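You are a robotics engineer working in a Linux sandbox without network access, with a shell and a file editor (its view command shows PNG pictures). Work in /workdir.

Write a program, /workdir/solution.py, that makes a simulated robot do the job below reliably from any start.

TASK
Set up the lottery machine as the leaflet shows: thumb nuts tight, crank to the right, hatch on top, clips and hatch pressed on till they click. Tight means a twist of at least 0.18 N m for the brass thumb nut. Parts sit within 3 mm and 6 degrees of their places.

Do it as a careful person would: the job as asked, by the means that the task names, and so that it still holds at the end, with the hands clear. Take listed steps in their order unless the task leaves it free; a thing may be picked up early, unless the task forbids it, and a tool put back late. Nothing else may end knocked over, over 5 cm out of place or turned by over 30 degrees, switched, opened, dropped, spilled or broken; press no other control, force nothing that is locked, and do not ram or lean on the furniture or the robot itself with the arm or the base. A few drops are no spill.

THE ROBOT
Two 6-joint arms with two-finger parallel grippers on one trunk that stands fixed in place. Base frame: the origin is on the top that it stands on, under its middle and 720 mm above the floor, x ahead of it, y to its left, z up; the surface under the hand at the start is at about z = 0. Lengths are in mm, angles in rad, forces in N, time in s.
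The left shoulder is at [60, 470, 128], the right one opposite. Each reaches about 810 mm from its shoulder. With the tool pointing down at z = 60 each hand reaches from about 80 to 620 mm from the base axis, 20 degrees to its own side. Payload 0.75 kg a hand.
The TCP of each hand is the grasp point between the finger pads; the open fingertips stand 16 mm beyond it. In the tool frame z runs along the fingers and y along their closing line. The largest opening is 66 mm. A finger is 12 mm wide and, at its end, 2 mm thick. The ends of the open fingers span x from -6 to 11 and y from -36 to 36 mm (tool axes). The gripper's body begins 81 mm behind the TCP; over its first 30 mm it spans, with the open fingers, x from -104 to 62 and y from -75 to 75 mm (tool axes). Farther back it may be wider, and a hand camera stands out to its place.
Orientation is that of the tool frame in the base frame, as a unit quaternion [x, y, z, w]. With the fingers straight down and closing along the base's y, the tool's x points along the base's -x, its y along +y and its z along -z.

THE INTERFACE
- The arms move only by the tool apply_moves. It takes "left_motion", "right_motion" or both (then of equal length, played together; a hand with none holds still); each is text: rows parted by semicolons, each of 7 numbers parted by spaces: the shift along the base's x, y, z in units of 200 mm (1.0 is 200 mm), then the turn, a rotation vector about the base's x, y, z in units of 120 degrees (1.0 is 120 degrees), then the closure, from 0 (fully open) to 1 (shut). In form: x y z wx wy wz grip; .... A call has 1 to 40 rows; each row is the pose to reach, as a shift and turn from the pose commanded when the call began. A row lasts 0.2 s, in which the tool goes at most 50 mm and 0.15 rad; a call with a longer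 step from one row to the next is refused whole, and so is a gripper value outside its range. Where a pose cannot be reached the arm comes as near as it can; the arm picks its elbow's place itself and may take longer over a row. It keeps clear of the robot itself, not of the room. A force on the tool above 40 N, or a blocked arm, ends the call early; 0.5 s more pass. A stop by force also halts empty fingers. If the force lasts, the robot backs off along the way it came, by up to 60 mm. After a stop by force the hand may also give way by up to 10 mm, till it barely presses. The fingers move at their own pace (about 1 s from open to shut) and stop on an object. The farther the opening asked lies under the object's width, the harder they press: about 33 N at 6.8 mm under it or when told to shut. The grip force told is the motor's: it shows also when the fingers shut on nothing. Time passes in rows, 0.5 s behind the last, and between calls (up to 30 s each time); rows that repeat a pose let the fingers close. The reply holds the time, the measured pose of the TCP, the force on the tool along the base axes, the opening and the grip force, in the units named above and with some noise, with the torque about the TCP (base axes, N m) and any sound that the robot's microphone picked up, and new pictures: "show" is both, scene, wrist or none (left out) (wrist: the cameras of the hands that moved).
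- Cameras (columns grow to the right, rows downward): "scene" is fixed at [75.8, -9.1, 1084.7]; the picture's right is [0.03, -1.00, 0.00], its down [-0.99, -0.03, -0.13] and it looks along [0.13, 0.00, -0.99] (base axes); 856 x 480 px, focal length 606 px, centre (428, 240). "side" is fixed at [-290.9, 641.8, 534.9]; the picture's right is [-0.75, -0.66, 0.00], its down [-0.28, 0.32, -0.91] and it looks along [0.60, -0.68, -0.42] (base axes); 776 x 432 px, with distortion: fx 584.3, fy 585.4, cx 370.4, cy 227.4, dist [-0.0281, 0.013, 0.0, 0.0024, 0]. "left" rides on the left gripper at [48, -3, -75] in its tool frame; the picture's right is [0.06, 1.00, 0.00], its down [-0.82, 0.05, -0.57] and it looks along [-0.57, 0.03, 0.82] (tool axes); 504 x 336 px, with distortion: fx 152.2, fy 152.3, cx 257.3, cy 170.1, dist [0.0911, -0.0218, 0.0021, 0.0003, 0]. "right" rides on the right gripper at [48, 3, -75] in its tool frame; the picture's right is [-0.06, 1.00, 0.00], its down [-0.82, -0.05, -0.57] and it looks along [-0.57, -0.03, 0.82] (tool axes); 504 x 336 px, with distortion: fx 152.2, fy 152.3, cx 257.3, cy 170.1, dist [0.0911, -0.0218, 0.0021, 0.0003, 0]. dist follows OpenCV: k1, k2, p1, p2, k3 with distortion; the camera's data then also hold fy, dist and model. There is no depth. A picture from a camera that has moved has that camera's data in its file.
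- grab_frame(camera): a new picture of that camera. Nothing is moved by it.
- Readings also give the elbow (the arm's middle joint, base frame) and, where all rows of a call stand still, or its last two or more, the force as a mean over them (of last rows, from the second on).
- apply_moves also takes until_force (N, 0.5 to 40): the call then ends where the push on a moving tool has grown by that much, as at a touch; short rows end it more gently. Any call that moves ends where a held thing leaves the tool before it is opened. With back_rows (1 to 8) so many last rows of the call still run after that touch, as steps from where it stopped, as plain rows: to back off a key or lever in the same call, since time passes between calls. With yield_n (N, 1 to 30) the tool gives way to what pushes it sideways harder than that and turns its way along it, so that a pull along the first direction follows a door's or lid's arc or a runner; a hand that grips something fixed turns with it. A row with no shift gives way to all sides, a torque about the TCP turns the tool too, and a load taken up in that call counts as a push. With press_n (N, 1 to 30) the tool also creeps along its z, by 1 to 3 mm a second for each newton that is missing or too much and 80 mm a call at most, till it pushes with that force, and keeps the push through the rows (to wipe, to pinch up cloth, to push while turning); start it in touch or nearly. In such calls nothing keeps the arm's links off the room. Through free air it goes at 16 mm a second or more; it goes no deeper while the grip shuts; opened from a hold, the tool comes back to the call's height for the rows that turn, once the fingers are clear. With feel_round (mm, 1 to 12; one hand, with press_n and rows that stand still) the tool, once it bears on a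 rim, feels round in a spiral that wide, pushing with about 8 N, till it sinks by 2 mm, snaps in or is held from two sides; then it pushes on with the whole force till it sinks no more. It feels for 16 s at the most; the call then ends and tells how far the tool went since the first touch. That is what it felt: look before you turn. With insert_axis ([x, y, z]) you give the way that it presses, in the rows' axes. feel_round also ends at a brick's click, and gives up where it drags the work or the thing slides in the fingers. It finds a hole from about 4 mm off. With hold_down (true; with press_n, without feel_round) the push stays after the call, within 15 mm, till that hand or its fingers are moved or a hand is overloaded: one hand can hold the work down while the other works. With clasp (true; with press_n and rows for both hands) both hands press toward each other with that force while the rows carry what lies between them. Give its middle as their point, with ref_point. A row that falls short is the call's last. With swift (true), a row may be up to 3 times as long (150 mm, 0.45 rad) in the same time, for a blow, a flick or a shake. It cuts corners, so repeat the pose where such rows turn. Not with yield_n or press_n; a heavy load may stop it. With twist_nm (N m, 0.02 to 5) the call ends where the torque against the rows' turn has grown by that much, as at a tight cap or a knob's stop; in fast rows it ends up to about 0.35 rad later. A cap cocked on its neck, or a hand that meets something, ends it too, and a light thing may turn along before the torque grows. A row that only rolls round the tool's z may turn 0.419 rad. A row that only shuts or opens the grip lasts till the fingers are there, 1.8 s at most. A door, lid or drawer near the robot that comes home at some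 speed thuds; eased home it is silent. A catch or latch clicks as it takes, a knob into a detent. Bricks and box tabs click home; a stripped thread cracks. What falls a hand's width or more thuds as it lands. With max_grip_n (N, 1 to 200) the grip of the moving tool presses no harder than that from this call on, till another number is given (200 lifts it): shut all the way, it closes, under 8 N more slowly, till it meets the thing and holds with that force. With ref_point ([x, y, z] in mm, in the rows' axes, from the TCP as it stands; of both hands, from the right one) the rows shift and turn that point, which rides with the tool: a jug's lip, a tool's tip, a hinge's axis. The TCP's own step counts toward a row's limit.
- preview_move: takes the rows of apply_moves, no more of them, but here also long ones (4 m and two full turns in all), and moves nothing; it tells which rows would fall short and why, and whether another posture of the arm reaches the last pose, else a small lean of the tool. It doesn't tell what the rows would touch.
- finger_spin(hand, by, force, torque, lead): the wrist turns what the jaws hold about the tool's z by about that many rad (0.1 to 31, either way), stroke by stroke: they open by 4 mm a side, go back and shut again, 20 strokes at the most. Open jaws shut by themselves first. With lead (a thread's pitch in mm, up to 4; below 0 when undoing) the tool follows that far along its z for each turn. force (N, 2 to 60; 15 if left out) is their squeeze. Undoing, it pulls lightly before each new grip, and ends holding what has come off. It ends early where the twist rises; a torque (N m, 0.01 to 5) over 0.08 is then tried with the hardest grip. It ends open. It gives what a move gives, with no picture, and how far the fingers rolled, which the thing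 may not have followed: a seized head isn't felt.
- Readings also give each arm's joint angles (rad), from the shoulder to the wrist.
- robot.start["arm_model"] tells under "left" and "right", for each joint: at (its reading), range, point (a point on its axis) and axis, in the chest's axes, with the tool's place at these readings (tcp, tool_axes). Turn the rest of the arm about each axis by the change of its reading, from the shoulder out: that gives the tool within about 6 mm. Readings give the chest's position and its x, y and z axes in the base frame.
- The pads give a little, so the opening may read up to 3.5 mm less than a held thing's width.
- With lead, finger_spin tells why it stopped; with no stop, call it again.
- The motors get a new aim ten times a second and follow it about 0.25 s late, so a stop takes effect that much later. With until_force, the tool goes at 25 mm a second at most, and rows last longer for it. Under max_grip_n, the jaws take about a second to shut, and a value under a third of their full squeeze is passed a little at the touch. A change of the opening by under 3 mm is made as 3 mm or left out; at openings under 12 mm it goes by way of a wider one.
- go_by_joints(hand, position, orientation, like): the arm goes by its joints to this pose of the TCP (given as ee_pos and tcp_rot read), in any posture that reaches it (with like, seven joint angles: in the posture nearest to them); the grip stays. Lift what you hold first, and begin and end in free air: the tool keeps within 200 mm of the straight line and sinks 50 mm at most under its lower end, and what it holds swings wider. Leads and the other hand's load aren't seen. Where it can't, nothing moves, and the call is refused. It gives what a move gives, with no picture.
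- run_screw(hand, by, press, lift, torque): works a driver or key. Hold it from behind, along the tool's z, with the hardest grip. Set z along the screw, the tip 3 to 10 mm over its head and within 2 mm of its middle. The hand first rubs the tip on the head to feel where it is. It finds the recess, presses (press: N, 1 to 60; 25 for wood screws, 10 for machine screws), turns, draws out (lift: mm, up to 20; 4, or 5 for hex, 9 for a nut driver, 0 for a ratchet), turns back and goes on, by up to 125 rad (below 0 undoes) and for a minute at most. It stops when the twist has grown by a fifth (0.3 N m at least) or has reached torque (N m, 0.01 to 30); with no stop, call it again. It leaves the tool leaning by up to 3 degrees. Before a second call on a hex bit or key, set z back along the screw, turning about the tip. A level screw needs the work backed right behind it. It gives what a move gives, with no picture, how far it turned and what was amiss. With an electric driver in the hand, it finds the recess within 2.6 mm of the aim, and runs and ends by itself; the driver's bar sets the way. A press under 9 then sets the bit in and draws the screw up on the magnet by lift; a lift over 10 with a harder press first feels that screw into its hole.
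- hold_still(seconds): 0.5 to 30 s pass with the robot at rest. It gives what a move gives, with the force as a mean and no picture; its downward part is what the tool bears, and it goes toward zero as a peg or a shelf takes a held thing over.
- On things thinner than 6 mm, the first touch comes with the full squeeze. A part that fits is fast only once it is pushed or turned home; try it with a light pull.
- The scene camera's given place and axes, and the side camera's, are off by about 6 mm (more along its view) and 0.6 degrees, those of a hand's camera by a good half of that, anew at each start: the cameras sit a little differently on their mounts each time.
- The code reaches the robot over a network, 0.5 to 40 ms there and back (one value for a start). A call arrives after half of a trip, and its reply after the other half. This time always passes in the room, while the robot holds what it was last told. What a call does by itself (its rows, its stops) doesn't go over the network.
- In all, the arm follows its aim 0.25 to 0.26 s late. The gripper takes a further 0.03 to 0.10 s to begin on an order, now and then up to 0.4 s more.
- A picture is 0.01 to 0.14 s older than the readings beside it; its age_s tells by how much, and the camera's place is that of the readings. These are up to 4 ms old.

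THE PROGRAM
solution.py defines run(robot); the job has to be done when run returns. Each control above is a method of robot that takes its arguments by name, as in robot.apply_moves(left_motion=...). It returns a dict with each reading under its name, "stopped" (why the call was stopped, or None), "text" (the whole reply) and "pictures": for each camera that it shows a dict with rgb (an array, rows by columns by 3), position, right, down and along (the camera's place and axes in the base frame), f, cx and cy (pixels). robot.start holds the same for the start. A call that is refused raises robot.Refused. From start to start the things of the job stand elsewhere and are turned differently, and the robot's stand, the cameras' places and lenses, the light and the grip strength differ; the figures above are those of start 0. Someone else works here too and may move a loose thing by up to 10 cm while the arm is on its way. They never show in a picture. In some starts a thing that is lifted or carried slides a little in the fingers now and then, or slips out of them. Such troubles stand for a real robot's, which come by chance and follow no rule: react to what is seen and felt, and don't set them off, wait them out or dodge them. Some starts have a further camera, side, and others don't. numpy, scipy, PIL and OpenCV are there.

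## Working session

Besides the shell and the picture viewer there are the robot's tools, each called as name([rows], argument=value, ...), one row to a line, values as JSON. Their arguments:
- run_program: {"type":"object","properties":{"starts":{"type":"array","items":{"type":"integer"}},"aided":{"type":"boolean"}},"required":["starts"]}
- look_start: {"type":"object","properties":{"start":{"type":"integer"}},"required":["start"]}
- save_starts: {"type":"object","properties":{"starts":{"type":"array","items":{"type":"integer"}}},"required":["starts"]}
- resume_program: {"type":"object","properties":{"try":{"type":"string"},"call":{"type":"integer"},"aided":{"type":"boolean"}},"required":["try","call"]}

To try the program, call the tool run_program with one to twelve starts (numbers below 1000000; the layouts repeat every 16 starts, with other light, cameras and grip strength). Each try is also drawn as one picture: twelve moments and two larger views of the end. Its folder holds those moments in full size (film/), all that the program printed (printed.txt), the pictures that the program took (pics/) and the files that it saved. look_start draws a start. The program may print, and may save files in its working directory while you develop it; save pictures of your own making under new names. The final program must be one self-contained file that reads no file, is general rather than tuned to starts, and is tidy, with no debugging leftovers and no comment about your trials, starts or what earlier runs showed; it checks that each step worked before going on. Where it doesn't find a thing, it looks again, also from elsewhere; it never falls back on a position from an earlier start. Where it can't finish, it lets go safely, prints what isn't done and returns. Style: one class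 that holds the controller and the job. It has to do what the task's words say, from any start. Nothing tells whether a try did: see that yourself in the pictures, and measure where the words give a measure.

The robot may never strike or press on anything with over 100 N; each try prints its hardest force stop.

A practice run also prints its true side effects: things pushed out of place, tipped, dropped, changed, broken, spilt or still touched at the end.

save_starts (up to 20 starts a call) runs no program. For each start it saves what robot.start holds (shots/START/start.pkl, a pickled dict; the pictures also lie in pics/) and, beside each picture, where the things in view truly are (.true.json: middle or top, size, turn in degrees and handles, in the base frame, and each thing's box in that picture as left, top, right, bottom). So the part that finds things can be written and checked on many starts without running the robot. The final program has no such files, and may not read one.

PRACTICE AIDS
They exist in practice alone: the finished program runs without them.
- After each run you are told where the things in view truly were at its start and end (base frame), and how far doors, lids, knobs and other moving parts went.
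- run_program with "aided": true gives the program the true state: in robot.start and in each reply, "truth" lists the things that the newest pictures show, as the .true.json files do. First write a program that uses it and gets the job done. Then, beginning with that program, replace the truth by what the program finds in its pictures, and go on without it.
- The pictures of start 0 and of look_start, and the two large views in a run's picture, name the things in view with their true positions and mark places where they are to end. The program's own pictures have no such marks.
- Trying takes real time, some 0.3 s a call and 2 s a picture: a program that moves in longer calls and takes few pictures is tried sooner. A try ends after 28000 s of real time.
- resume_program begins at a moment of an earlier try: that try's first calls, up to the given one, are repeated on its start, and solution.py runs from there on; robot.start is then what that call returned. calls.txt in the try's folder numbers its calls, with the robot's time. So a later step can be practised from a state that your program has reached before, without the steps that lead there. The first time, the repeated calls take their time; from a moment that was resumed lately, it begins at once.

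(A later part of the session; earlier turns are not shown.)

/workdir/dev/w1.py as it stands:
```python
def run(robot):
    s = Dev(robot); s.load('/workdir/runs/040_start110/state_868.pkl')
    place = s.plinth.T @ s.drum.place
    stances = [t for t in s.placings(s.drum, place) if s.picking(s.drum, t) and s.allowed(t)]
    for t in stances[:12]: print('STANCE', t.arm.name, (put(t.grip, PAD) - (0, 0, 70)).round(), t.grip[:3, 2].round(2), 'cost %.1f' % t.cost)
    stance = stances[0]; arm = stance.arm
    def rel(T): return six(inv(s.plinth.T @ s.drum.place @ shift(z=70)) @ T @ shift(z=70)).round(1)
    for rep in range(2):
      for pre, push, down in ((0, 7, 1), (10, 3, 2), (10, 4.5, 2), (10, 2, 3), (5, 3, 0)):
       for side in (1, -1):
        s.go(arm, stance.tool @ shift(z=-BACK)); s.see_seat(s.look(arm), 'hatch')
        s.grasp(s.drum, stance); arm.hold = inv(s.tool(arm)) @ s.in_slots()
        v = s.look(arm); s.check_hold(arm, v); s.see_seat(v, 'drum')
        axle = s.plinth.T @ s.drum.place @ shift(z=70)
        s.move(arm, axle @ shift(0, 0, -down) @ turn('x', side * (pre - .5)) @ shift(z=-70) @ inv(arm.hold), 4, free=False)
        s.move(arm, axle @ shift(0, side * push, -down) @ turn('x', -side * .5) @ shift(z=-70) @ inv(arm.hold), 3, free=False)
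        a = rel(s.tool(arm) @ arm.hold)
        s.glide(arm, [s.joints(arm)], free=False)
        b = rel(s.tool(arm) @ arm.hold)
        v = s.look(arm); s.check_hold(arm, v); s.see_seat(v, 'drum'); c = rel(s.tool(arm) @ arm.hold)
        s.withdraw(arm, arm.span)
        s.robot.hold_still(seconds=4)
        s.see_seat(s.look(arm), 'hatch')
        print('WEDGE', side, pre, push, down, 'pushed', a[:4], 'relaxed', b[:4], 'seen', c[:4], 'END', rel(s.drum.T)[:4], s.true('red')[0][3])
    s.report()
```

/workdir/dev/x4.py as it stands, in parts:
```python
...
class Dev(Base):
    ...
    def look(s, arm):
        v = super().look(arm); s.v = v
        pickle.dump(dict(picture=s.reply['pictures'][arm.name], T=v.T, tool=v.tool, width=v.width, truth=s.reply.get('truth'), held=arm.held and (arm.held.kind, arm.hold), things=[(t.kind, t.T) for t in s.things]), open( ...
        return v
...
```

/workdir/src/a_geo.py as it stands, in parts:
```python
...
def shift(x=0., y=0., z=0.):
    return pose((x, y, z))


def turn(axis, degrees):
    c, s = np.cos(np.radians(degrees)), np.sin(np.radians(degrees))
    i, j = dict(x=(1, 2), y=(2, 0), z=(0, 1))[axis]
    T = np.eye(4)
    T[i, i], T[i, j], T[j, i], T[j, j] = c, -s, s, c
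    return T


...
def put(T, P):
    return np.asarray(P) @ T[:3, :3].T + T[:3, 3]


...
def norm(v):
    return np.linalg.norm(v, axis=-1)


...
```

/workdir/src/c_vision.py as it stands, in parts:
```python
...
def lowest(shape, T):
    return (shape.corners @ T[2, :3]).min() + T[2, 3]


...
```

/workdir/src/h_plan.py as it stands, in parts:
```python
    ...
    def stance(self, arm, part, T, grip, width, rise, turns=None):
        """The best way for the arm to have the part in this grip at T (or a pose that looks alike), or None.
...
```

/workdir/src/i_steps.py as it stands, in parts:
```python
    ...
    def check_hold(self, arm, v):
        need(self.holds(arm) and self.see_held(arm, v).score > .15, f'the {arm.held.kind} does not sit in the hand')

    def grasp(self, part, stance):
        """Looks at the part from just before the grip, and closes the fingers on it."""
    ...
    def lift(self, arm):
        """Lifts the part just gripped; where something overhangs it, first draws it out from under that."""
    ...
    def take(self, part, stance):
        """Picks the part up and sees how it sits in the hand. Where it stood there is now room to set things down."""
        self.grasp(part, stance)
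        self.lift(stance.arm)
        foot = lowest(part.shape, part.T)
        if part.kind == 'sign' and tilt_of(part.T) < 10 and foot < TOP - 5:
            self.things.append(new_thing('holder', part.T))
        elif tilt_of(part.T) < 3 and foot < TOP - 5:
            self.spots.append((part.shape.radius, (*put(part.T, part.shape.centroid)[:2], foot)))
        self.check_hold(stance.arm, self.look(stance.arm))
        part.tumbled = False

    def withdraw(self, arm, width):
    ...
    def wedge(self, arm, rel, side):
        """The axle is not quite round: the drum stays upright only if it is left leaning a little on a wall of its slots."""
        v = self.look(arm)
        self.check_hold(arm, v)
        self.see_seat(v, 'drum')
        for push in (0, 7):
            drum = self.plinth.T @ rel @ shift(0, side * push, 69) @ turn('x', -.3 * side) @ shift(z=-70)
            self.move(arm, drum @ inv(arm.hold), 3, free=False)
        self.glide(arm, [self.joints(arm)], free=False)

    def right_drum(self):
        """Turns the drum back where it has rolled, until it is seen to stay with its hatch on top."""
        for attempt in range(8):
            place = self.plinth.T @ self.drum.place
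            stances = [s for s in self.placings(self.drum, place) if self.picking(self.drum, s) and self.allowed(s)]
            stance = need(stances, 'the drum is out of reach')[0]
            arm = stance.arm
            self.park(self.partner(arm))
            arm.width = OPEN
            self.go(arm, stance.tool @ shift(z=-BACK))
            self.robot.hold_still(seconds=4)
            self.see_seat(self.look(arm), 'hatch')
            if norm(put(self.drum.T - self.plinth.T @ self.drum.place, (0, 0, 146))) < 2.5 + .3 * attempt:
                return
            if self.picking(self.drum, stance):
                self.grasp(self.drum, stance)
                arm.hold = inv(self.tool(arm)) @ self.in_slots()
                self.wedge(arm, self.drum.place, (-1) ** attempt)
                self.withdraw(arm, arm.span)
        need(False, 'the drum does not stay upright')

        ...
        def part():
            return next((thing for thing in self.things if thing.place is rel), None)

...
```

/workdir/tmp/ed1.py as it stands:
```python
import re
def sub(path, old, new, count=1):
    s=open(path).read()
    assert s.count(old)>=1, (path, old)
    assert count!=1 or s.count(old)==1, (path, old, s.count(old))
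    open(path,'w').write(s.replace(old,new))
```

resume_program(try="040_start110", call=868, aided=true)

```text
start 110: the program ran to its end; ended at 2331 s after 346 calls; force stops 0; side effects: none; picture: runs/041_start110/film.png
truly, at the start (base frame, mm): lottery plinth middle [258.0, -105.0, 23.0], turned 179.0 degrees; drum upright middle [380.0, 138.0, 71.0], turned 90.0 degrees; drum upright middle [380.0, -278.0, 71.0], turned -90.0 degrees; red lottery drum middle [362.0, 299.0, 78.0], turned -90.0 degrees; green ball dish middle [275.0, -280.0, 19.0], turned -90.0 degrees; prize sign middle [385.0, -400.0, 78.0], turned -90.0 degrees; brass hand bell middle [236.0, 369.0, 55.0], turned 170.0 degrees; brass thumb nut middle [245.0, 120.0, 17.0], turned -90.0 degrees; black axle clip middle [245.0, 180.0, 18.0], turned -90.0 degrees; brass thumb nut middle [207.0, -298.0, 17.0], turned 53.0 degrees; black axle clip middle [200.0, -385.0, 18.0], turned -90.0 degrees; gold drum hatch middle [240.0, 250.0, 22.0], turned -90.0 degrees; large lottery parts board middle [320.0, 255.0, 4.0], turned -90.0 degrees; lottery machine leaflet middle [568.0, -57.0, 133.0], turned -92.0 degrees; small lottery parts board middle [295.0, -325.0, 15.0], turned -90.0 degrees
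truly, at the end (base frame, mm): lottery plinth middle [259.0, -106.0, 23.0], turned 180.0 degrees; drum upright middle [190.0, -145.0, 84.0], turned 179.0 degrees; drum upright middle [327.0, -147.0, 84.0], turned 0.0 degrees; red lottery drum middle [239.0, -146.0, 134.0], turned 179.0 degrees; green ball dish middle [259.0, -48.0, 33.0], turned 0.0 degrees; prize sign middle [385.0, -400.0, 78.0], turned -90.0 degrees; brass hand bell middle [236.0, 369.0, 55.0], turned 170.0 degrees; brass thumb nut middle [172.0, -145.0, 38.0], turned 48.0 degrees; black axle clip middle [218.0, -145.0, 150.0], turned 178.0 degrees; brass thumb nut middle [344.0, -147.0, 38.0], turned -170.0 degrees; black axle clip middle [299.0, -147.0, 150.0], turned -180.0 degrees; gold drum hatch middle [260.0, -144.0, 210.0], turned 26.0 degrees; small lottery parts board middle [295.0, -325.0, 15.0], turned -90.0 degrees; lottery machine leaflet middle [568.0, -57.0, 133.0], turned -92.0 degrees; large lottery parts board middle [320.0, 255.0, 4.0], turned -90.0 degrees
```

```bash
cd /workdir; grep 'STANCE\|WEDGE' runs/041_start110/log.txt | sed "s/  */ /g" | cut -c1-200
```

```text
STANCE right [ 0. 0. 50.] [-0. -0.17 -0.98] cost 2.3
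STANCE right [ 0. 0. 50.] [-0. -0.17 -0.98] cost 2.6
STANCE right [ 0. 0. 50.] [ 0. 0. -1.] cost 2.7
STANCE right [ 0. 0. 50.] [-0. -0.34 -0.94] cost 2.7
STANCE right [ 0. 0. 50.] [ 0. 0.17 -0.98] cost 2.8
STANCE right [ 0. 0. 50.] [-0. -0. -1.] cost 2.9
STANCE right [ 0. 0. 50.] [ 0. 0.17 -0.98] cost 3.6
STANCE right [ 0. 0. 50.] [ 0. 0.34 -0.94] cost 3.9
STANCE right [ 0. 0. 50.] [-0. -0.5 -0.87] cost 4.3
STANCE left [ 0. 0. 50.] [ 0. 0.64 -0.77] cost 5.3
STANCE left [ 0. 0. 50.] [ 0. 0.77 -0.64] cost 5.3
STANCE left [ 0. 0. 50.] [ 0. 0.87 -0.5 ] cost 6.0
WEDGE 1 0 7 1 pushed [-0.7 2.4 -1.1 -1.2] relaxed [-1.1 2.4 -1.2 -1.1] seen [-1.4 0.8 -0.8 -2.9] END [-1.3 0.4 -0.6 -4.6] 4
WEDGE -1 0 7 1 pushed [-1.5 -3. -1.2 0.9] relaxed [-1.5 -3. -1.2 0.9] seen [-1. 0.1 -0.7 5. ] END [-1.2 0.1 -0.6 4.6] 5
WEDGE 1 10 3 2 pushed [-0.3 0.6 -0.5 -1. ] relaxed [-0.3 0.5 -0.5 -1. ] seen [-0.2 0.6 -0.8 -1.1] END [-0.6 0.4 -0.7 -1.3] 1
WEDGE -1 10 3 2 pushed [-1. -0.2 -0.7 0.8] relaxed [-1.1 -0.2 -0.7 0.8] seen [-1.1 0.4 -0.7 1.1] END [-1.1 0.4 -0.6 1. ] 1
WEDGE 1 10 4.50 2 pushed [-0.2 0.9 -0.9 -0.8] relaxed [-0.2 0.9 -0.9 -0.8] seen [-0.7 0.8 -0.8 -1. ] END [-0.4 0.4 -0.7 -1.1] 1
WEDGE -1 10 4.50 2 pushed [-0.7 -2. -1.2 0.6] relaxed [-0.7 -2. -1.2 0.6] seen [-1.4 0.4 -0.7 2.3] END [-1.1 0.2 -0.6 3.1] 3
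WEDGE 1 10 2 3 pushed [-1.5 0.3 -0.6 -0.9] relaxed [-1.5 0.2 -0.5 -0.9] seen [-1.1 0.4 -0.7 -1. ] END [-1.5 0.5 -0.7 -1.6] 1
WEDGE -1 10 2 3 pushed [-1.5 0.2 -0.9 0.4] relaxed [-1.5 0.3 -0.9 0.4] seen [-1.5 0.1 -0.8 0.5] END [-1.1 0.1 -0.7 0.2] 0
WEDGE 1 5 3 0 pushed [-0.4 0.5 -0.3 -0.6] relaxed [-0.4 0.5 -0.3 -0.6] seen [-0.4 0.5 -0.5 -0.6] END [-0.4 0.5 -0.6 -1.2] 1
WEDGE -1 5 3 0 pushed [-1.2 0.5 -0.7 0.9] relaxed [-1.2 0.4 -0.7 0.9] seen [-1.5 0.7 -0.7 0.9] END [-1.2 0.5 -0.7 1. ] 1
WEDGE 1 0 7 1 pushed [-0.8 1.4 -0.7 -1.1] relaxed [-0.7 1.5 -0.7 -0.9] seen [-0.9 0.7 -0.7 -1.8] END [-0.8 0.5 -0.7 -2.6] 2
WEDGE -1 0 7 1 pushed [-1. -2.7 -1.3 1. ] relaxed [-1. -2.6 -1.3 1. ] seen [-1.3 0.2 -0.7 5.3] END [-1.4 0.1 -0.7 5. ] 5
WEDGE 1 10 3 2 pushed [-1.1 1.1 -0.9 -0.9] relaxed [-1.1 1.1 -0.8 -0.9] seen [-1. 0.6 -0.5 -0.9] END [-0.8 0.4 -0.8 -1.8] 1
WEDGE -1 10 3 2 pushed [-1.1 0.3 -0.5 0.8] relaxed [-1.2 0.2 -0.5 0.7] seen [-1.4 0.4 -0.6 0.8] END [-1.3 0.3 -0.7 1. ] 1
WEDGE 1 10 4.50 2 pushed [-0.7 0.1 -0.7 -1. ] relaxed [-0.6 0.1 -0.6 -1. ] seen [-0.9 0.5 -0.6 -1. ] END [-1.2 0.5 -0.7 -2. ] 2
WEDGE -1 10 4.50 2 pushed [-1.2 -0. -0.8 0.8] relaxed [-1.3 -0. -0.9 0.8] seen [-1.3 0.2 -0.7 1.5] END [-1.3 0.2 -0.7 1.8] 2
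WEDGE 1 10 2 3 pushed [-1.4 0.8 -0.7 -1. ] relaxed [-1.4 0.6 -0.7 -1. ] seen [-1.4 0.7 -0.8 -1. ] END [-1.2 0.5 -0.8 -1.5] 1
WEDGE -1 10 2 3 pushed [-1.6 0.7 -0.9 0.5] relaxed [-1.7 0.8 -0.9 0.5] seen [-1.2 0.7 -0.8 0.6] END [-1.2 0.3 -0.7 0.7] 1
WEDGE 1 5 3 0 pushed [-1. 0.6 -0.4 -0.5] relaxed [-1. 0.6 -0.4 -0.5] seen [-1.3 0.6 -0.5 -0.5] END [-1.2 0.5 -0.8 -1.1] 1
WEDGE -1 5 3 0 pushed [-1. 0.6 -0.8 1.2] relaxed [-1.1 0.5 -0.8 1.1] seen [-1.3 0.6 -0.7 1.1] END [-1.3 0.4 -0.6 1.2] 1
```

```bash
cd /workdir; sed -i "s#040_start110/state_868#036_start80/state_643#; s/((0, 7, 1), (10, 3, 2), (10, 4.5, 2), (10, 2, 3), (5, 3, 0))/((10, 3, 2), (10, 4.5, 2), (14, 3, 3))/; s/range(2)/range(3)/; s/stances\[:12\]/stances[:1]/" dev/w1.py; ./mk dev/x4.py dev/w1.py; sed -n '/DROP/,$p' runs/040_start104/log.txt | cut -c1-190 | head -24; sed -n '/DROP/,$p' runs/040_start96/log.txt | cut -c1-190 | head -40
```

```text
  DROP upright 44 [370. 155.  22.   0.   0.  89.]
upright: the left hand was stopped
  RECOVER upright 46
upright: there is no room to set the upright down
  RECOVER upright 51
   spot 56 upright q 0.42 by [ 2.5  0.9 -0.1 -0.1  0.   0.1]
   spot 59 upright q 0.00 by [0. 0. 0. 0. 0. 0.]
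   spot 62 upright q 0.40 by [-1.8 -0.5  0.1  0.  -0.1 -0.8]
   spot 65 upright q 0.00 by [0. 0. 0. 0. 0. 0.]
   spot 68 upright q 0.42 by [ 2.3  0.2 -0.1 -0.   0.   0.8]
   spot 71 upright q 0.47 by [  5.4 -14.9  -8.    0.    0.    0.2]
upright: there is no room to set the upright down
  RECOVER upright 73
   spot 76 upright q 0.46 by [-4.6 12.7  0.   0.1 -0.  -0.8]
upright: there is no room to set the upright down
  RECOVER upright 77
   spot 82 upright q 0.41 by [-1.4  2.7  7.9 -0.1 -0.   0.5]
   spot 86 upright q 0.00 by [0. 0. 0. 0. 0. 0.]
   spot 89 upright q 0.37 by [-1.4 -0.6  0.1  0.1 -0.  -1. ]
   spot 92 upright q 0.00 by [0. 0. 0. 0. 0. 0.]
   spot 95 upright q 0.42 by [ 2.3  0.1 -0.  -0.1  0.1  1.1]
upright: there is no room to set the upright down
  RECOVER upright 97
upright: there is no room to set the upright down
  DROP upright 80 [ 310. -175.  149.    6.   -0. -108.]
upright: the right hand did not get through
  RECOVER upright 82
   spot 86 upright q 0.00 by [0. 0. 0. 0. 0. 0.]
   spot 88 upright q 0.00 by [0. 0. 0. 0. 0. 0.]
   spot 91 upright q 0.00 by [0. 0. 0. 0. 0. 0.]
   spot 94 upright q 0.00 by [0. 0. 0. 0. 0. 0.]
   spot 97 upright q 0.00 by [0. 0. 0. 0. 0. 0.]
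   spot 100 upright q 0.00 by [0. 0. 0. 0. 0. 0.]
   spot 103 upright q 0.00 by [0. 0. 0. 0. 0. 0.]
   spot 106 upright q 0.30 by [ -3.6 -22.3  -0.5  28.7 111.4  23.6]
   spot 109 upright q 0.00 by [0. 0. 0. 0. 0. 0.]
   spot 112 upright q 0.00 by [0. 0. 0. 0. 0. 0.]
  recovered 113 [('upright', [336.0, 5.0, 85.0], 86.0, 0), ('upright', [321.0, -223.0, 71.0], -90.0, 35)]
   spot 114 upright q 0.00 by [0. 0. 0. 0. 0. 0.]
upright: there is no way to bring the upright to its place
  RECOVER upright 114
   spot 117 upright q 0.00 by [0. 0. 0. 0. 0. 0.]
   spot 119 upright q 0.00 by [0. 0. 0. 0. 0. 0.]
   spot 122 upright q 0.00 by [0. 0. 0. 0. 0. 0.]
   spot 125 upright q 0.00 by [0. 0. 0. 0. 0. 0.]
   spot 128 upright q 0.00 by [0. 0. 0. 0. 0. 0.]
   spot 131 upright q 0.22 by [   1.1  -34.2  -11.5 -160.2  -10.8   69.9]
   spot 134 upright q 0.00 by [0. 0. 0. 0. 0. 0.]
   spot 137 upright q 0.23 by [-0.3  3.3  0.5 -5.  -3.  -1.7]
   spot 140 upright q 0.00 by [0. 0. 0. 0. 0. 0.]
   spot 143 upright q 0.00 by [0. 0. 0. 0. 0. 0.]
  recovered 144 [('upright', [336.0, 5.0, 85.0], 86.0, 0), ('upright', [321.0, -223.0, 71.0], -90.0, 35)]
   spot 145 upright q 0.00 by [0. 0. 0. 0. 0. 0.]
upright: there is no way to bring the upright to its place
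  RECOVER upright 145
   spot 148 upright q 0.00 by [0. 0. 0. 0. 0. 0.]
   spot 150 upright q 0.00 by [0. 0. 0. 0. 0. 0.]
   spot 153 upright q 0.00 by [0. 0. 0. 0. 0. 0.]
   spot 156 upright q 0.00 by [0. 0. 0. 0. 0. 0.]
   spot 159 upright q 0.00 by [0. 0. 0. 0. 0. 0.]
   spot 162 upright q 0.24 by [-0.  -3.3 -1.2  4.7  4.   1.5]
   spot 165 upright q 0.00 by [0. 0. 0. 0. 0. 0.]
   spot 168 upright q 0.00 by [0. 0. 0. 0. 0. 0.]
   spot 171 upright q 0.34 by [-454.4   69.    12.3  -24.6    4.3 -148. ]
```

resume_program(try="036_start80", call=643, aided=true)

```text
start 80: the program ran to its end; ended at 1904 s after 300 calls; force stops 0; side effects: none; picture: runs/042_start80/film.png
truly, at the start (base frame, mm): lottery plinth middle [291.0, -60.0, 23.0], turned -93.0 degrees; drum upright middle [380.0, 138.0, 71.0], turned 90.0 degrees; drum upright middle [380.0, -278.0, 71.0], turned -90.0 degrees; red lottery drum middle [362.0, 299.0, 78.0], turned -90.0 degrees; green ball dish middle [253.0, -286.0, 19.0], turned -85.0 degrees; prize sign middle [385.0, -400.0, 78.0], turned -90.0 degrees; brass hand bell middle [186.0, 322.0, 51.0], turned 81.0 degrees; brass thumb nut middle [245.0, 120.0, 17.0], turned -90.0 degrees; black axle clip middle [245.0, 180.0, 18.0], turned -90.0 degrees; brass thumb nut middle [185.0, -253.0, 17.0], turned -35.0 degrees; black axle clip middle [200.0, -385.0, 18.0], turned -90.0 degrees; gold drum hatch middle [240.0, 250.0, 22.0], turned -90.0 degrees; large lottery parts board middle [320.0, 255.0, 4.0], turned -90.0 degrees; lottery machine leaflet middle [571.0, -92.0, 133.0], turned -94.0 degrees; small lottery parts board middle [295.0, -325.0, 15.0], turned -90.0 degrees
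truly, at the end (base frame, mm): lottery plinth middle [291.0, -60.0, 23.0], turned -93.0 degrees; drum upright middle [336.0, 5.0, 84.0], turned 87.0 degrees; drum upright middle [328.0, -130.0, 84.0], turned -93.0 degrees; red lottery drum middle [330.0, -82.0, 134.0], turned -94.0 degrees; green ball dish middle [233.0, -56.0, 33.0], turned -93.0 degrees; prize sign middle [243.0, 33.0, 92.0], turned -93.0 degrees; brass hand bell middle [232.0, -143.0, 69.0], turned -164.0 degrees; brass thumb nut middle [336.0, 23.0, 38.0], turned -126.0 degrees; black axle clip middle [334.0, -23.0, 150.0], turned 86.0 degrees; brass thumb nut middle [326.0, -148.0, 38.0], turned -1.0 degrees; black axle clip middle [330.0, -102.0, 150.0], turned 86.0 degrees; gold drum hatch middle [330.0, -61.0, 210.0], turned 62.0 degrees; lottery machine leaflet middle [571.0, -92.0, 133.0], turned -94.0 degrees; small lottery parts board middle [295.0, -325.0, 15.0], turned -90.0 degrees; large lottery parts board middle [320.0, 255.0, 4.0], turned -90.0 degrees
```

```bash
cd /workdir; grep 'STANCE\|WEDGE' runs/042_start80/log.txt | sed "s/  */ /g" | cut -c1-200; cd tmp; python3 ../dev/vw.py ../runs/040_start96 m.png 3 1.2 - 0 86 88 91 106 109 131
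```

```text
STANCE right [ 0. 0. 50.] [ 0. 0.17 -0.98] cost 2.4
WEDGE 1 10 3 2 pushed [ 0.1 0.6 0.3 -0.7] relaxed [ 0.2 0.6 0.3 -0.7] seen [ 0.3 1.1 -0.2 -0.7] END [-0.1 1.3 -0.1 -0.5] 1
WEDGE -1 10 3 2 pushed [ 0.7 -0.4 -0.3 0.7] relaxed [ 0.8 -0.4 -0.3 0.7] seen [ 0.8 -0.2 -0.4 0.7] END [1.6 0.5 0. 1.4] 1
WEDGE 1 10 4.50 2 pushed [ 0.5 1.3 -0.3 -0.5] relaxed [ 0.5 1.2 -0.3 -0.6] seen [ 0.3 0.8 -0. -0.6] END [ 0.5 1.3 -0. -1.4] 2
WEDGE -1 10 4.50 2 pushed [-0.3 0. 0.4 0.8] relaxed [-0.2 0.1 0.4 0.8] seen [ 0.4 0. -0.4 0.7] END [1.1 0.1 0.1 1. ] 1
WEDGE 1 14 3 3 pushed [-0.2 0.7 -0.4 -0.5] relaxed [-0.1 0.7 -0.4 -0.5] seen [ 0.1 0.5 0.1 -0.5] END [0.2 0.7 0.1 0. ] 0
WEDGE -1 14 3 3 pushed [ 0.2 0.1 -0.2 1. ] relaxed [ 0.2 0.1 -0.2 1. ] seen [-0.1 -0.3 -0.6 1. ] END [ 0.1 0. -0. 2. ] 2
WEDGE 1 10 3 2 pushed [ 0.1 0.8 -0.6 -0.8] relaxed [ 0.4 0.6 -0.5 -0.8] seen [ 0.7 0.3 0.1 -0.7] END [ 0.4 1.3 -0.3 -11. ] 11
WEDGE -1 10 3 2 pushed [0.1 0.2 0.3 1. ] relaxed [0.7 0.3 0.5 1. ] seen [ 0.8 0. -0.3 1.1] END [0.2 0.1 0.1 1.8] 2
WEDGE 1 10 4.50 2 pushed [ 0. 1.1 -0.6 -0.7] relaxed [ 0.2 0.9 -0.6 -0.8] seen [ 0.4 0.3 0. -0.7] END [ 0.2 0.7 0. -1.5] 2
WEDGE -1 10 4.50 2 pushed [ 0.3 0.5 -0.1 0.7] relaxed [ 0.9 0.4 -0.1 0.6] seen [ 1.3 0.1 -0.3 0.5] END [ 0.2 0.4 -0.3 11.2] 12
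WEDGE 1 14 3 3 pushed [ 0.5 1.5 -0.8 -0.9] relaxed [ 0.5 1.5 -0.8 -0.9] seen [ 0.3 0.8 -0.3 -0.8] END [ 0.1 1.2 -0.1 -0.4] 1
WEDGE -1 14 3 3 pushed [ 0.3 -0.5 -0.1 1. ] relaxed [ 1.1 -0.4 -0.4 0.9] seen [ 0.7 -0. -0.6 0.9] END [ 0. -0. 0.3 1.6] 1
WEDGE 1 10 3 2 pushed [-0.1 0.3 -0.2 -0.6] relaxed [-0. 0.4 -0.2 -0.6] seen [-0. 0.6 -0.3 -0.6] END [ 0.2 1.4 -0. -1.6] 2
WEDGE -1 10 3 2 pushed [ 0.3 0.1 -0. 0.7] relaxed [ 0.3 0.1 -0. 0.7] seen [ 0.3 0.1 -0.4 0.7] END [ 0.6 0.8 -0. 1.4] 1
WEDGE 1 10 4.50 2 pushed [ 0.1 1.1 -0.4 -0.9] relaxed [ 0.5 0.5 -0.3 -1. ] seen [ 0.2 -0. -0. -0.9] END [ 0.3 1.1 -0.3 -12. ] 12
WEDGE -1 10 4.50 2 pushed [0.2 0.2 0.2 0.9] relaxed [0.2 0.2 0.2 0.9] seen [ 0.8 -0.1 -0.2 0.9] END [0.9 0.2 0.1 1.4] 1
WEDGE 1 14 3 3 pushed [-0.2 0.7 -0.2 -0.6] relaxed [-0.2 0.8 -0.2 -0.6] seen [ 0.1 0.5 -0.2 -0.5] END [ 0.1 1.1 -0.3 -2.8] 3
WEDGE -1 14 3 3 pushed [ 0. -0.1 -0.3 1.1] relaxed [ 0. -0.1 -0.3 1.1] seen [ 0. 0.2 -0.7 1. ] END [0.3 0.3 0. 1.4] 1Traceback (most recent call last):
  File "/workdir/tmp/../dev/vw.py", line 11, in <module>
    d=pickle.load(open(f'/workdir/runs/{r}/v_{int(c):04d}.pkl','rb')); v=new_view(d['picture']); v.T=d['T']
                  ~~~~^^^^^^^^^^^^^^^^^^^^^^^^^^^^^^^^^^^^^^^^^^^^^^
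FileNotFoundError: [Errno 2] No such file or directory: '/workdir/runs/../runs/040_start96/v_0086.pkl'
```

View /workdir/tmp/m.png

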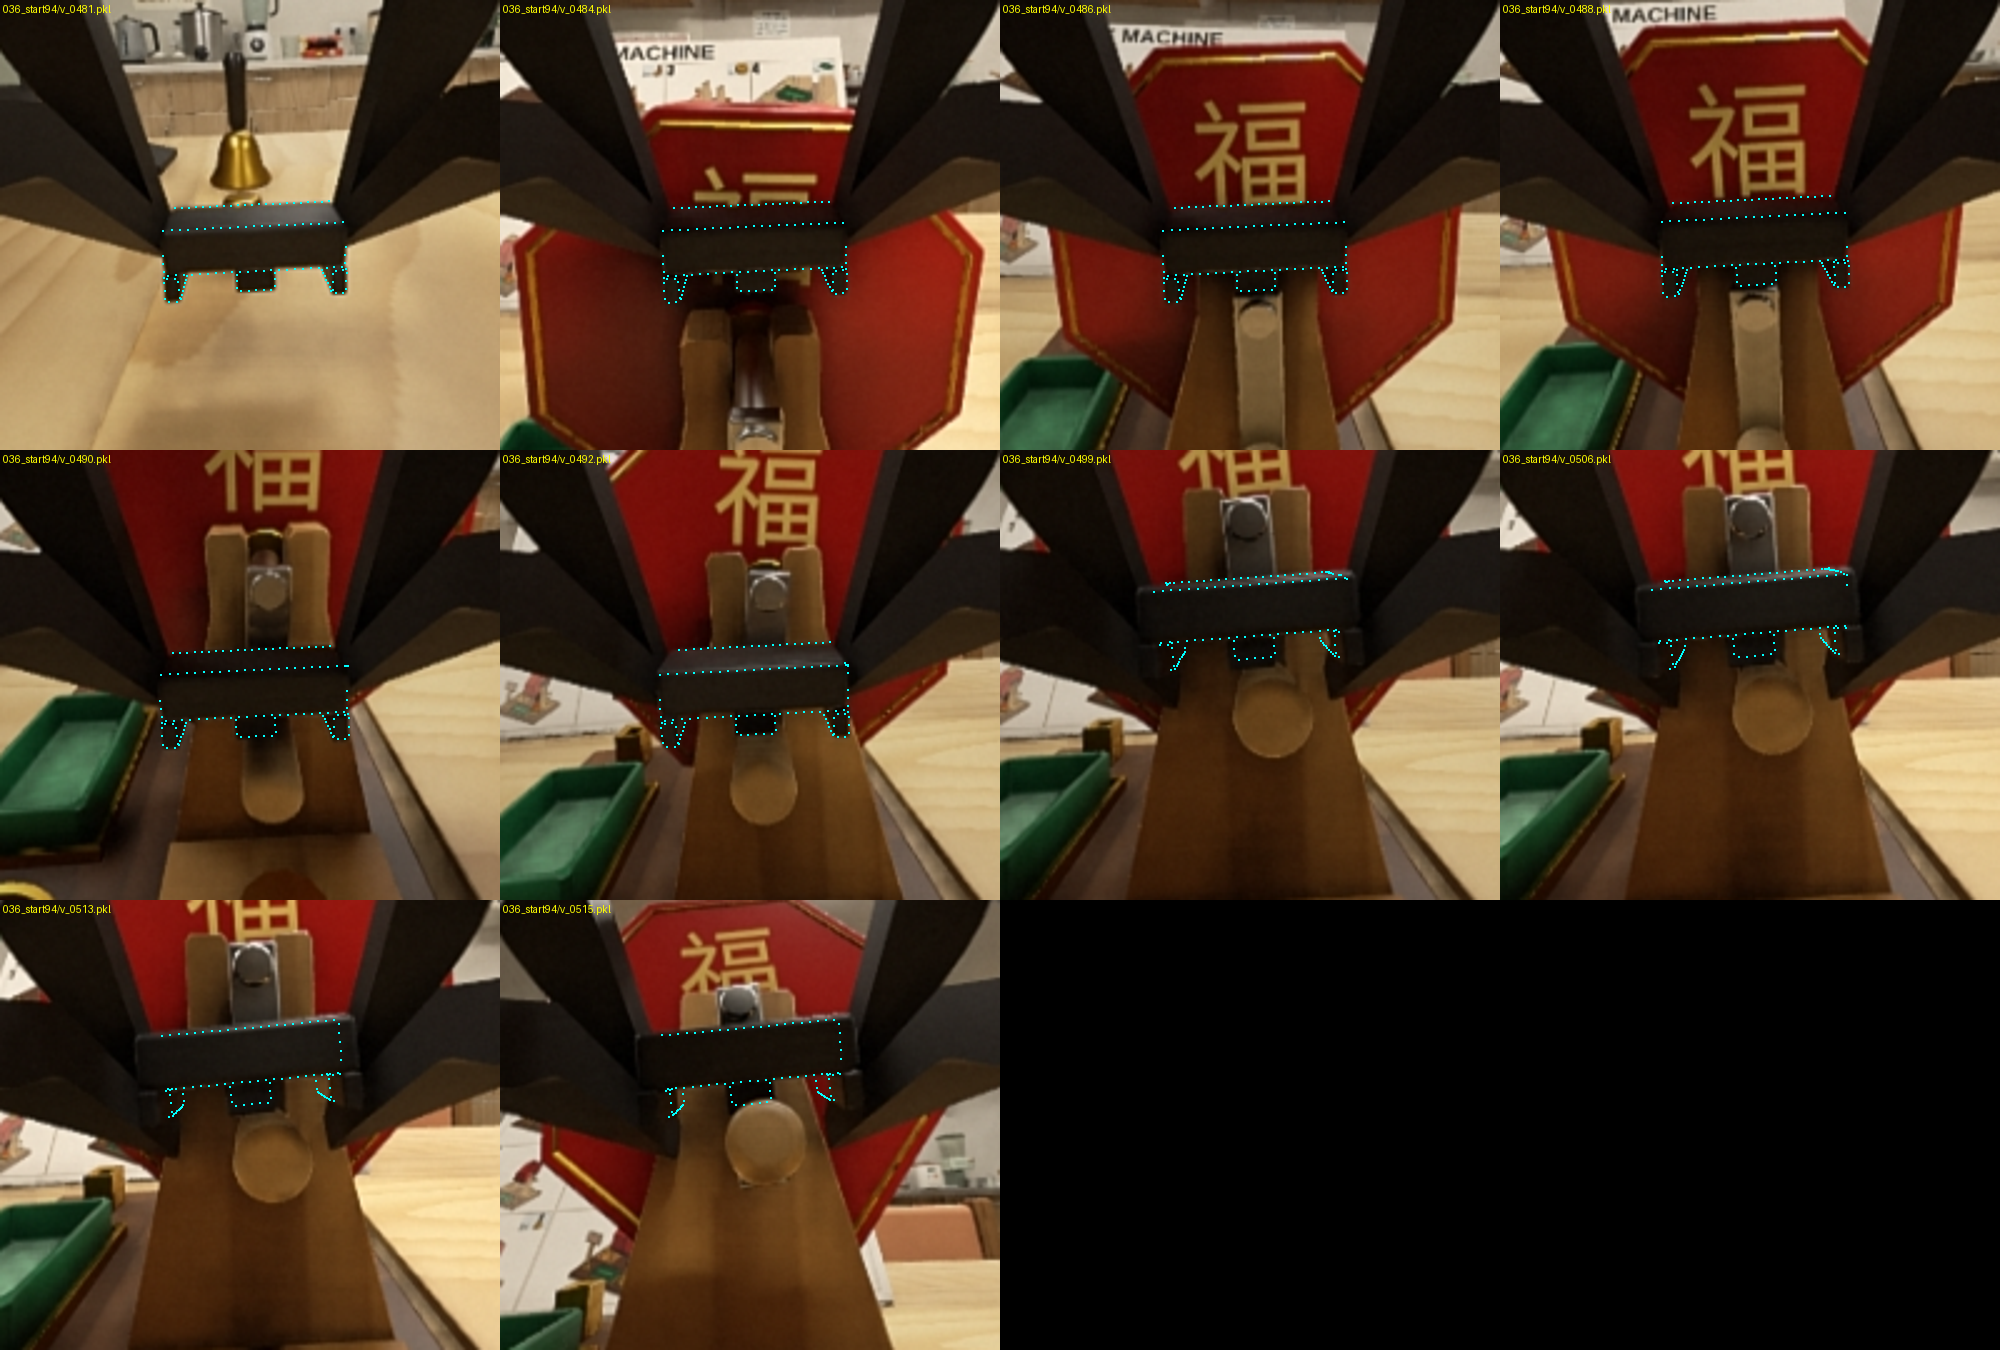

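```bash
cd /workdir/tmp; cat > e.py <<'EOF'
from ed1 import sub
p='../src/i_steps.py'
sub(p, """        for push in (0, 7):
            drum = self.plinth.T @ rel @ shift(0, side * push, 69) @ turn('x', -.3 * side) @ shift(z=-70)
""", """        for push, tilt in ((0, 11), (3.3, -.4)):
            drum = self.plinth.T @ rel @ shift(0, side * push, 68) @ turn('x', side * tilt) @ shift(z=-70)
""")
sub(p, """        \"\"\"The axle is not quite round: the drum stays upright only if it is left leaning a little on a wall of its slots.\"\"\"
""", """        \"\"\"Rolls the held drum against one wall of its slots: its axle is not quite round, and only so will it stay upright.\"\"\"
""")
sub(p, """            if norm(put(self.drum.T - self.plinth.T @ self.drum.place, (0, 0, 146))) < 2.5 + .3 * attempt:
""", """            if norm(put(self.drum.T - self.plinth.T @ self.drum.place, (0, 0, 146))[:2]) < 2.3 + .3 * attempt:
""")
sub(p, """        self.grasp(part, stance)
        self.lift(stance.arm)
        foot = lowest(part.shape, part.T)
""", """        self.grasp(part, stance)
        foot = lowest(part.shape, part.T)
""")
sub(p, """        self.check_hold(stance.arm, self.look(stance.arm))
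        part.tumbled = False
""", """        self.lift(stance.arm)
        self.check_hold(stance.arm, self.look(stance.arm))
        part.tumbled = False
""")
EOF
python3 e.py; python3 ../dev/vw.py 040_start96 m.png 3 1.2 - 0 86 88 91 106 109 131; cat ../src/c_vision.py
```

```text
# ---------------------------------------------------------------- pictures
def new_view(picture):
    """One picture with its camera; T is the camera's pose."""
    U, _, V = np.linalg.svd(np.c_[picture['right'], picture['down'], picture['along']])
    rgb = np.ascontiguousarray(picture['rgb'])
    return SimpleNamespace(
        rgb=rgb, tone=cv2.GaussianBlur(rgb.astype(np.float32), (0, 0), .6), size=np.array(rgb.shape[1::-1]),
        f=np.array([picture['f'], picture.get('fy', picture['f'])]), c=np.array([picture['cx'], picture['cy']]) - .45,
        dist=np.asarray(picture.get('dist', np.zeros(5)), float), T=pose(picture['position'], U @ V),
        robot=[], load=[], from_afar=False, distances=None, tints=None)


def project(v, P):
    """Pixels of points given in the camera's frame."""
    q = P[..., :2] / np.maximum(P[..., 2:], 1e-3)
    x, y = q[..., 0], q[..., 1]
    k1, k2, p1, p2, k3 = v.dist
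    r2 = np.minimum(x * x + y * y, 4.)
    k = 1 + r2 * (k1 + r2 * (k2 + r2 * k3))
    return np.stack([x * k + 2 * p1 * x * y + p2 * (r2 + 2 * x * x),
                     y * k + p1 * (r2 + 2 * y * y) + 2 * p2 * x * y], -1) * v.f + v.c


def in_sight(v, P, margin=3):
    uv = project(v, P)
    return (P[:, 2] > 5) & (uv > margin).all(1) & (uv < v.size - 1 - margin).all(1)


def sample(image, uv):
    flat_uv = uv.reshape(-1, 2).astype(np.float32)
    grid = np.vstack([flat_uv, np.zeros((-len(flat_uv) % 512 or 512, 2), np.float32)]).reshape(-1, 512, 2)
    got = cv2.remap(image, grid, None, cv2.INTER_LINEAR, borderMode=cv2.BORDER_REPLICATE)
    return got.reshape(grid.size // 2, -1)[:len(flat_uv)].reshape(*uv.shape[:-1], got.size * 2 // grid.size)


def visible_edges(v, shape, T, others):
    """The edge samples of a shape at T that this view shows past the others (shape, pose), and their lines."""
    C = inv(v.T) @ T
    P, D, keep, sharp = edges_from(shape, inv(C)[:3, 3])
    keep &= in_sight(v, put(C, P))
    for s, B in [(shape, T)] + others:
        if keep.any():
            keep[keep] = ~hides(s, put(inv(B) @ T, sharp[keep]), put(inv(B), v.T[:3, 3]))
    seen = put(C, P[keep])
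    uv = project(v, seen)
    J = np.stack([(project(v, seen + .01 * e) - uv) / .01 for e in np.eye(3)], -1)
    along = np.einsum('nij,nj->ni', J, D[keep] @ C[:3, :3].T)
    normal = unit(np.c_[-along[:, 1], along[:, 0]])
    return SimpleNamespace(seen=seen, uv=uv, normal=normal, slope=np.einsum('ni,nij->nj', normal, J),
                           weight=np.minimum(1, norm(along) * 1.2))


def seek(v, uv, normal, reach):
    """How far along each normal the nearest clear edge of the picture lies, and how clear it is."""
    steps = np.arange(-reach - 1.5, reach + 1.51, .5)
    line = uv[:, None] + steps[None, :, None] * normal[:, None]
    along = np.c_[normal[:, 1], -normal[:, 0]][:, None]
    profile = sum(sample(v.tone, line + k * along) for k in (-1, 0, 1)) / 3
    g = norm(profile[:, 2:] - profile[:, :-2])
    mid, steps = g[:, 1:-1], steps[2:-2]
    clear = mid ** 2 / (mid ** 2 + 12. ** 2) * ((mid >= g[:, :-2]) & (mid > g[:, 2:]))
    i, n = (clear * np.exp(-.5 * (steps / (reach * .6)) ** 2)).argmax(1), np.arange(len(uv))
    a, b, c = g[n, i], g[n, i + 1], g[n, i + 2]
    return steps[i] + .5 * np.clip(.5 * (a - c) / np.minimum(a - 2 * b + c, -1e-6), -1, 1), clear[n, i]


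def edge_distances(v):
    """For faint and for strong edges, and for eight directions: each pixel's distance from the nearest edge."""
    if v.distances is None:
        gx, gy = (cv2.Sobel(v.tone, cv2.CV_32F, *d, scale=1 / 8) for d in ((1, 0), (0, 1)))
        xx, yy, xy = (gx * gx).sum(2), (gy * gy).sum(2), (gx * gy).sum(2)
        angle = .5 * np.arctan2(2 * xy, xx - yy)
        size = np.sqrt(.5 * (xx + yy + np.hypot(xx - yy, 2 * xy)))
        grid = np.dstack(np.meshgrid(*[np.arange(n, dtype=np.float32) for n in v.size]))
        step = np.dstack([np.cos(angle), np.sin(angle)])
        crest = np.all([size >= cv2.remap(size, grid + k * step, None, cv2.INTER_LINEAR) for k in (-1, 1)], 0)
        v.distances = np.array([[cv2.distanceTransform(
            np.uint8(~(crest & (size > least) & (np.abs(wrap(angle - k * np.pi / 8, np.pi)) < .33))), cv2.DIST_L2, 3)
            for k in range(8)] for least in (7, 18)]).clip(0, 50)
    return v.distances


def search(v, lines, pivot, sigma, rng, count=1500, rounds=6):
    """Random search for the change about the pivot that lays the edge samples on the picture's edges."""
    C = inv(v.T) @ pivot
    some = rng.permutation(len(lines.seen))[:200]
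    P, normal, weight = put(inv(C), lines.seen[some]), lines.normal[some], lines.weight[some]
    bins = np.round(np.arctan2(normal[:, 1], normal[:, 0]) * 8 / np.pi).astype(int) % 8
    x = rng.normal(size=(count, 6))
    x[0] = 0
    for k in range(rounds):
        change = x * sigma
        moved = P @ Rotation.from_rotvec(change[:, 3:]).as_matrix().transpose(0, 2, 1) + change[:, None, :3]
        at = np.clip(project(v, put(C, moved)).round(), 0, v.size - 1).astype(int)
        width = 4 * .3 ** (k / (rounds - 1))
        near = (1 / (1 + (edge_distances(v)[:, bins, at[..., 1], at[..., 0]] / width) ** 2)).mean(0)
        best = x[np.argsort(.004 * (x ** 2).sum(1) - near @ weight / weight.sum())[:max(6, 40 >> k)]]
        x = best[rng.integers(len(best), size=count // 2)] + rng.normal(size=(count // 2, 6)) * .4 * .65 ** k
        x[:len(best)] = best
    return best[0] * sigma


def slopes(v, lines, pivot):
    """How each edge sample moves across its line as the body shifts along and turns about the pivot's axes."""
    C = inv(v.T) @ pivot
    g = lines.slope @ C[:3, :3]
    return np.c_[g, np.cross(put(inv(C), lines.seen), g)]


def fit(v, shape, T, others, pivot, sigma, rng=None, reaches=(3, 2, 1.5, 1.5)):
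    """Fits a shape, expected at T give or take sigma about the pivot, to the picture's edges.

    With rng, a coarse search goes first. The score is the share of the edges that were met."""
    x, relative = np.zeros(6), inv(pivot) @ T
    if rng is not None:
        lines = visible_edges(v, shape, T, others)
        if len(lines.seen) > 8:
            x = search(v, lines, pivot, sigma, rng)
    for reach in reaches:
        lines = visible_edges(v, shape, pivot @ screw(x) @ relative, others)
        J, (r, clear) = slopes(v, lines, pivot @ pose(x[:3])), seek(v, lines.uv, lines.normal, reach)
        step = np.zeros(6)
        for scale in np.array([.9, .6, .45, .4, .4]) * reach:
            W = clear * lines.weight / (1 + ((r - J @ step) / scale) ** 2) ** 2 / max(1, reach / 2) ** 2
            H = J.T @ (J * W[:, None])
            step = np.linalg.solve(H + np.diag(sigma ** -2.), J.T @ (W * r) - x / sigma ** 2)
        x = x + step
    met = (clear * lines.weight * np.exp(-.5 * ((r - J @ step) / .6) ** 2)).sum()
    count = lines.weight.sum()
    return SimpleNamespace(T=pivot @ screw(x) @ relative, change=x, H=H, count=count, score=met / (count + 5))


# ---------------------------------------------------------------- finding things by colour and outline
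# Middle and spread of each colour against the table's: redder, yellower and brighter (logarithms).
COLOURS = dict(table=((0, 0, -.03), (.025, .07, .14)), white=((0, -.2, -.02), (.04, .06, .14)),
               beech=((.06, .22, -.14), (.035, .1, .2)), walnut=((.15, -.05, -.54), (.04, .09, .16)),
               red=((.85, .08, -.28), (.3, .16, .2)), green=((-.85, .13, -.8), (.25, .1, .25)),
               brass=((-.16, .8, -.35), (.08, .24, .28)), black=((.02, -.15, -1.15), (.06, .17, .28)))
STILL_THERE, FOUND, SURE = .2, .3, .42                      # edge score times colour match that a thing needs


def on_level(v, uv, z):
    """Where the rays through these pixels come down to a height."""
    lens = np.array([[v.f[0], 0, v.c[0]], [0, v.f[1], v.c[1]], [0, 0, 1]])
    q = cv2.undistortPoints(np.array(uv, float).reshape(-1, 1, 2), lens, v.dist).reshape(-1, 2)
    rays = np.c_[q, np.ones(len(q))] @ v.T[:3, :3].T
    return v.T[:3, 3] + rays * max(v.T[2, 3] - z, 1) / np.maximum(-rays[:, 2:], .05)


def level_grid(v, z):
    """Every third pixel, and the places at a height that these show."""
    u, w = np.meshgrid(*[np.arange(1, n, 3) for n in v.size])
    return u, w, on_level(v, np.dstack([u, w]), z)


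def past(v, things, z):
    """An image of the pixels that look down to a height past all of these (shape, pose) pairs."""
    (u, _, P), eye = level_grid(v, z), v.T[:3, 3]
    rays, free = unit(P - eye), np.ones(len(P), bool)
    for shape, T in things:
        near = free & (norm(np.cross(rays, put(T, shape.middle) - eye)) < shape.radius)
        if near.any():
            free[near] = ~hides(shape, put(inv(T), P[near]), put(inv(T), eye))
    return cv2.resize(np.float32(free.reshape(u.shape)), v.size, interpolation=cv2.INTER_NEAREST)


def tints(v):
    """How likely each pixel shows each colour, and under 'open' whether it looks past the robot."""
    if v.tints is None:
        (u, w, P), free = level_grid(v, 0), past(v, v.robot + v.load, 0)
        table = v.tone[w, u].reshape(-1, 3)[(free[w, u].ravel() > 0) & (np.abs(P[:, :2] - (250, 0)) < (230, 560)).all(1)]
        table = table if len(table) > 50 else v.tone.reshape(-1, 3)
        table = table[np.argsort(table.sum(1))][int(.55 * len(table)):int(.85 * len(table))].mean(0) + 10
        r, g, b = np.log((v.tone + 10) / table).transpose(2, 0, 1)
        x = np.dstack([r - g - .4 * (g - b), g - b, np.log((v.tone.max(2) + 10) / table.max())])
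        odds = {name: (1 + (((x - middle) / sigma) ** 2).sum(2) / 8) ** -5.5 / np.prod(sigma)
                for name, (middle, sigma) in COLOURS.items()}
        total = sum(odds.values()) + odds['table'] + 1e-4
        if v.from_afar:                                     # what is dark and joins the robot is the robot
            patches = cv2.connectedComponents(np.uint8(odds['black'] > .5 * total))[1]
            free[np.isin(patches, patches[(free == 0) & (patches > 0)])] = 0
        v.tints = dict({name: np.float32(odds[name] / total * free) for name in odds}, open=free)
    return v.tints


def paint(v, shape, T):
    """The shape as the view would show it: the corner of a window in the picture, and the solid seen at each pixel."""
    C = inv(v.T) @ T
    outlines = [project(v, put(C, solid)).clip(-150, v.size + 150) for solid in shape.solids]
    corner = np.vstack(outlines).min(0).astype(int) - 8
    image = np.full((np.vstack(outlines).max(0).astype(int) + 9 - corner)[::-1], -1, np.int16)
    for k in np.argsort([-norm(put(C, solid.mean(0))) - 1e3 * (colour == 'walnut')
                         for solid, colour in zip(shape.solids, shape.colours)]):
        cv2.fillConvexPoly(image, cv2.convexHull(np.int32((outlines[k] - corner) * 16)), int(k), shift=4)
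    return corner, image


def window(image, corner, size):
    """A cut from the image, with zeros beyond its borders."""
    return cv2.warpAffine(image, np.c_[np.eye(2), -np.asarray(corner)], [int(n) for n in size], flags=cv2.INTER_NEAREST)


def unexplained(v, known):
    """The tints without what the known (shape, pose) pairs cover; things may lie on the plinth's slab."""
    slab = [pair for pair in known if pair[0].colours[0] == 'walnut']
    free = past(v, slab, TOP + 3) * past(v, [pair for pair in known if pair[0].colours[0] != 'walnut'], 0)
    free = cv2.erode(free, np.ones((3, 3)))
    return {name: tint * free for name, tint in tints(v).items()}


def match(v, maps, shape, T, reach=0):
    """How well the shape's colours fill its outline and end there, at the best shift within reach; and that shift."""
    corner, image = paint(v, shape, T)
    colours, body = np.array(shape.colours + [None])[image], np.uint8(image >= 0)
    rim = cv2.dilate(body, np.ones((11, 11))) > cv2.dilate(body, np.ones((3, 3)))
    parts = {name: colours == name for name in set(shape.colours) - {None}}

    def total(name, mask):
        cut = window(maps[name], corner - reach, np.array(mask.shape[::-1]) + 2 * reach)
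        return cv2.matchTemplate(cut, np.float32(mask), cv2.TM_CCORR)

    def share(hits, mask):
        return hits / np.maximum(total('open', mask), .35 * mask.sum() + 1)

    weights = {name: np.sqrt(mask.sum()) for name, mask in parts.items()}
    score = sum(share(total(name, mask), mask) * weights[name] for name, mask in parts.items()) / (sum(weights.values()) + 1e-6)
    score -= share(total(shape.colours[0], rim), rim)
    return score.max(), np.array(np.unravel_index(score.argmax(), score.shape)[::-1]) - reach


def blobs(v, maps, shape, near, within, count):
    """The pixels at which patches of the shape's main colour and size show."""
    main = shape.solids[0] if shape.colours[0] in ('white', 'walnut') else shape.corners
    size = np.sort(np.ptp(main, axis=0))[1:].mean() / 2
    x, y = np.meshgrid(np.arange(-80, 660, size / 5), np.arange(-660, 660, size / 5))
    P = put(inv(v.T), np.dstack([x, y, np.full(x.shape, main[:, 2].mean())]).reshape(-1, 3))
    uv = project(v, P).clip(-9, 9999)
    tint = (sample(cv2.blur(maps[shape.colours[0]], (3, 3)), uv)[:, 0] * in_sight(v, P)).reshape(x.shape)
    blob = cv2.GaussianBlur(tint, (0, 0), 2.5) - .7 * cv2.GaussianBlur(tint, (0, 0), 7)
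    peak = (blob == cv2.dilate(blob, np.ones((7, 7)))) & (blob > .07) & (np.hypot(x - near[0], y - near[1]) < within)
    peak &= x < 520 + size
    return uv[peak.ravel()][np.argsort(-blob[peak])[:count]]


def lowest(shape, T):
    return (shape.corners @ T[2, :3]).min() + T[2, 3]


def guesses(v, maps, kind, rests, pixels):
    """Poses of a part that rests so at one of these pixels, with how well their colours match; the best first."""
    shape, found = kind.shape, []
    for rest in rests:
        middle = put(rest, shape.centroid)
        for uv in pixels:
            at = on_level(v, uv, middle[2] + 6)[0]
            reach = int(min(60, .5 * shape.radius * v.f[0] / norm(at - v.T[:3, 3]))) + 2
            for yaw in range(0, 360 // len(kind.alike) if tilt_of(rest) < 1 else 360, 15):
                T = turn('z', yaw) @ pose(-middle) @ rest
                score, slip = match(v, maps, shape, pose(at) @ T, reach)
                found.append((score, pose(on_level(v, uv + slip, at[2])[0]) @ T))
    return sorted(found, key=lambda guess: -guess[0])


def resting_poses(shape, alike):
    """The ways in which a shape can lie on a level top, the upright one first."""
    planes, ups = ConvexHull(shape.corners).equations, [np.array([0, 0, 1.])]
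    for plane in planes:
        foot = shape.centroid - (plane[:3] @ shape.centroid + plane[3]) * plane[:3]
        if (planes[:, :3] @ foot + planes[:, 3]).max() < 1e-3 and all(-plane[:3] @ put(A, up) < .97 for A in alike for up in ups):
            ups.append(-plane[:3])
    turns = [screw(np.r_[0, 0, 0, rotation_onto(up, (0, 0, 1))]) for up in ups]
    turns += [turn('x', 17)] * (len(alike) > 2)             # a round thing on a board's edge
    return [shift(z=-lowest(shape, T)) @ T for T in turns]Traceback (most recent call last):
  File "/workdir/tmp/../dev/vw.py", line 11, in <module>
    d=pickle.load(open(f'/workdir/runs/{r}/v_{int(c):04d}.pkl','rb')); v=new_view(d['picture']); v.T=d['T']
                  ~~~~^^^^^^^^^^^^^^^^^^^^^^^^^^^^^^^^^^^^^^^^^^^^^^
FileNotFoundError: [Errno 2] No such file or directory: '/workdir/runs/040_start96/v_0086.pkl'
```

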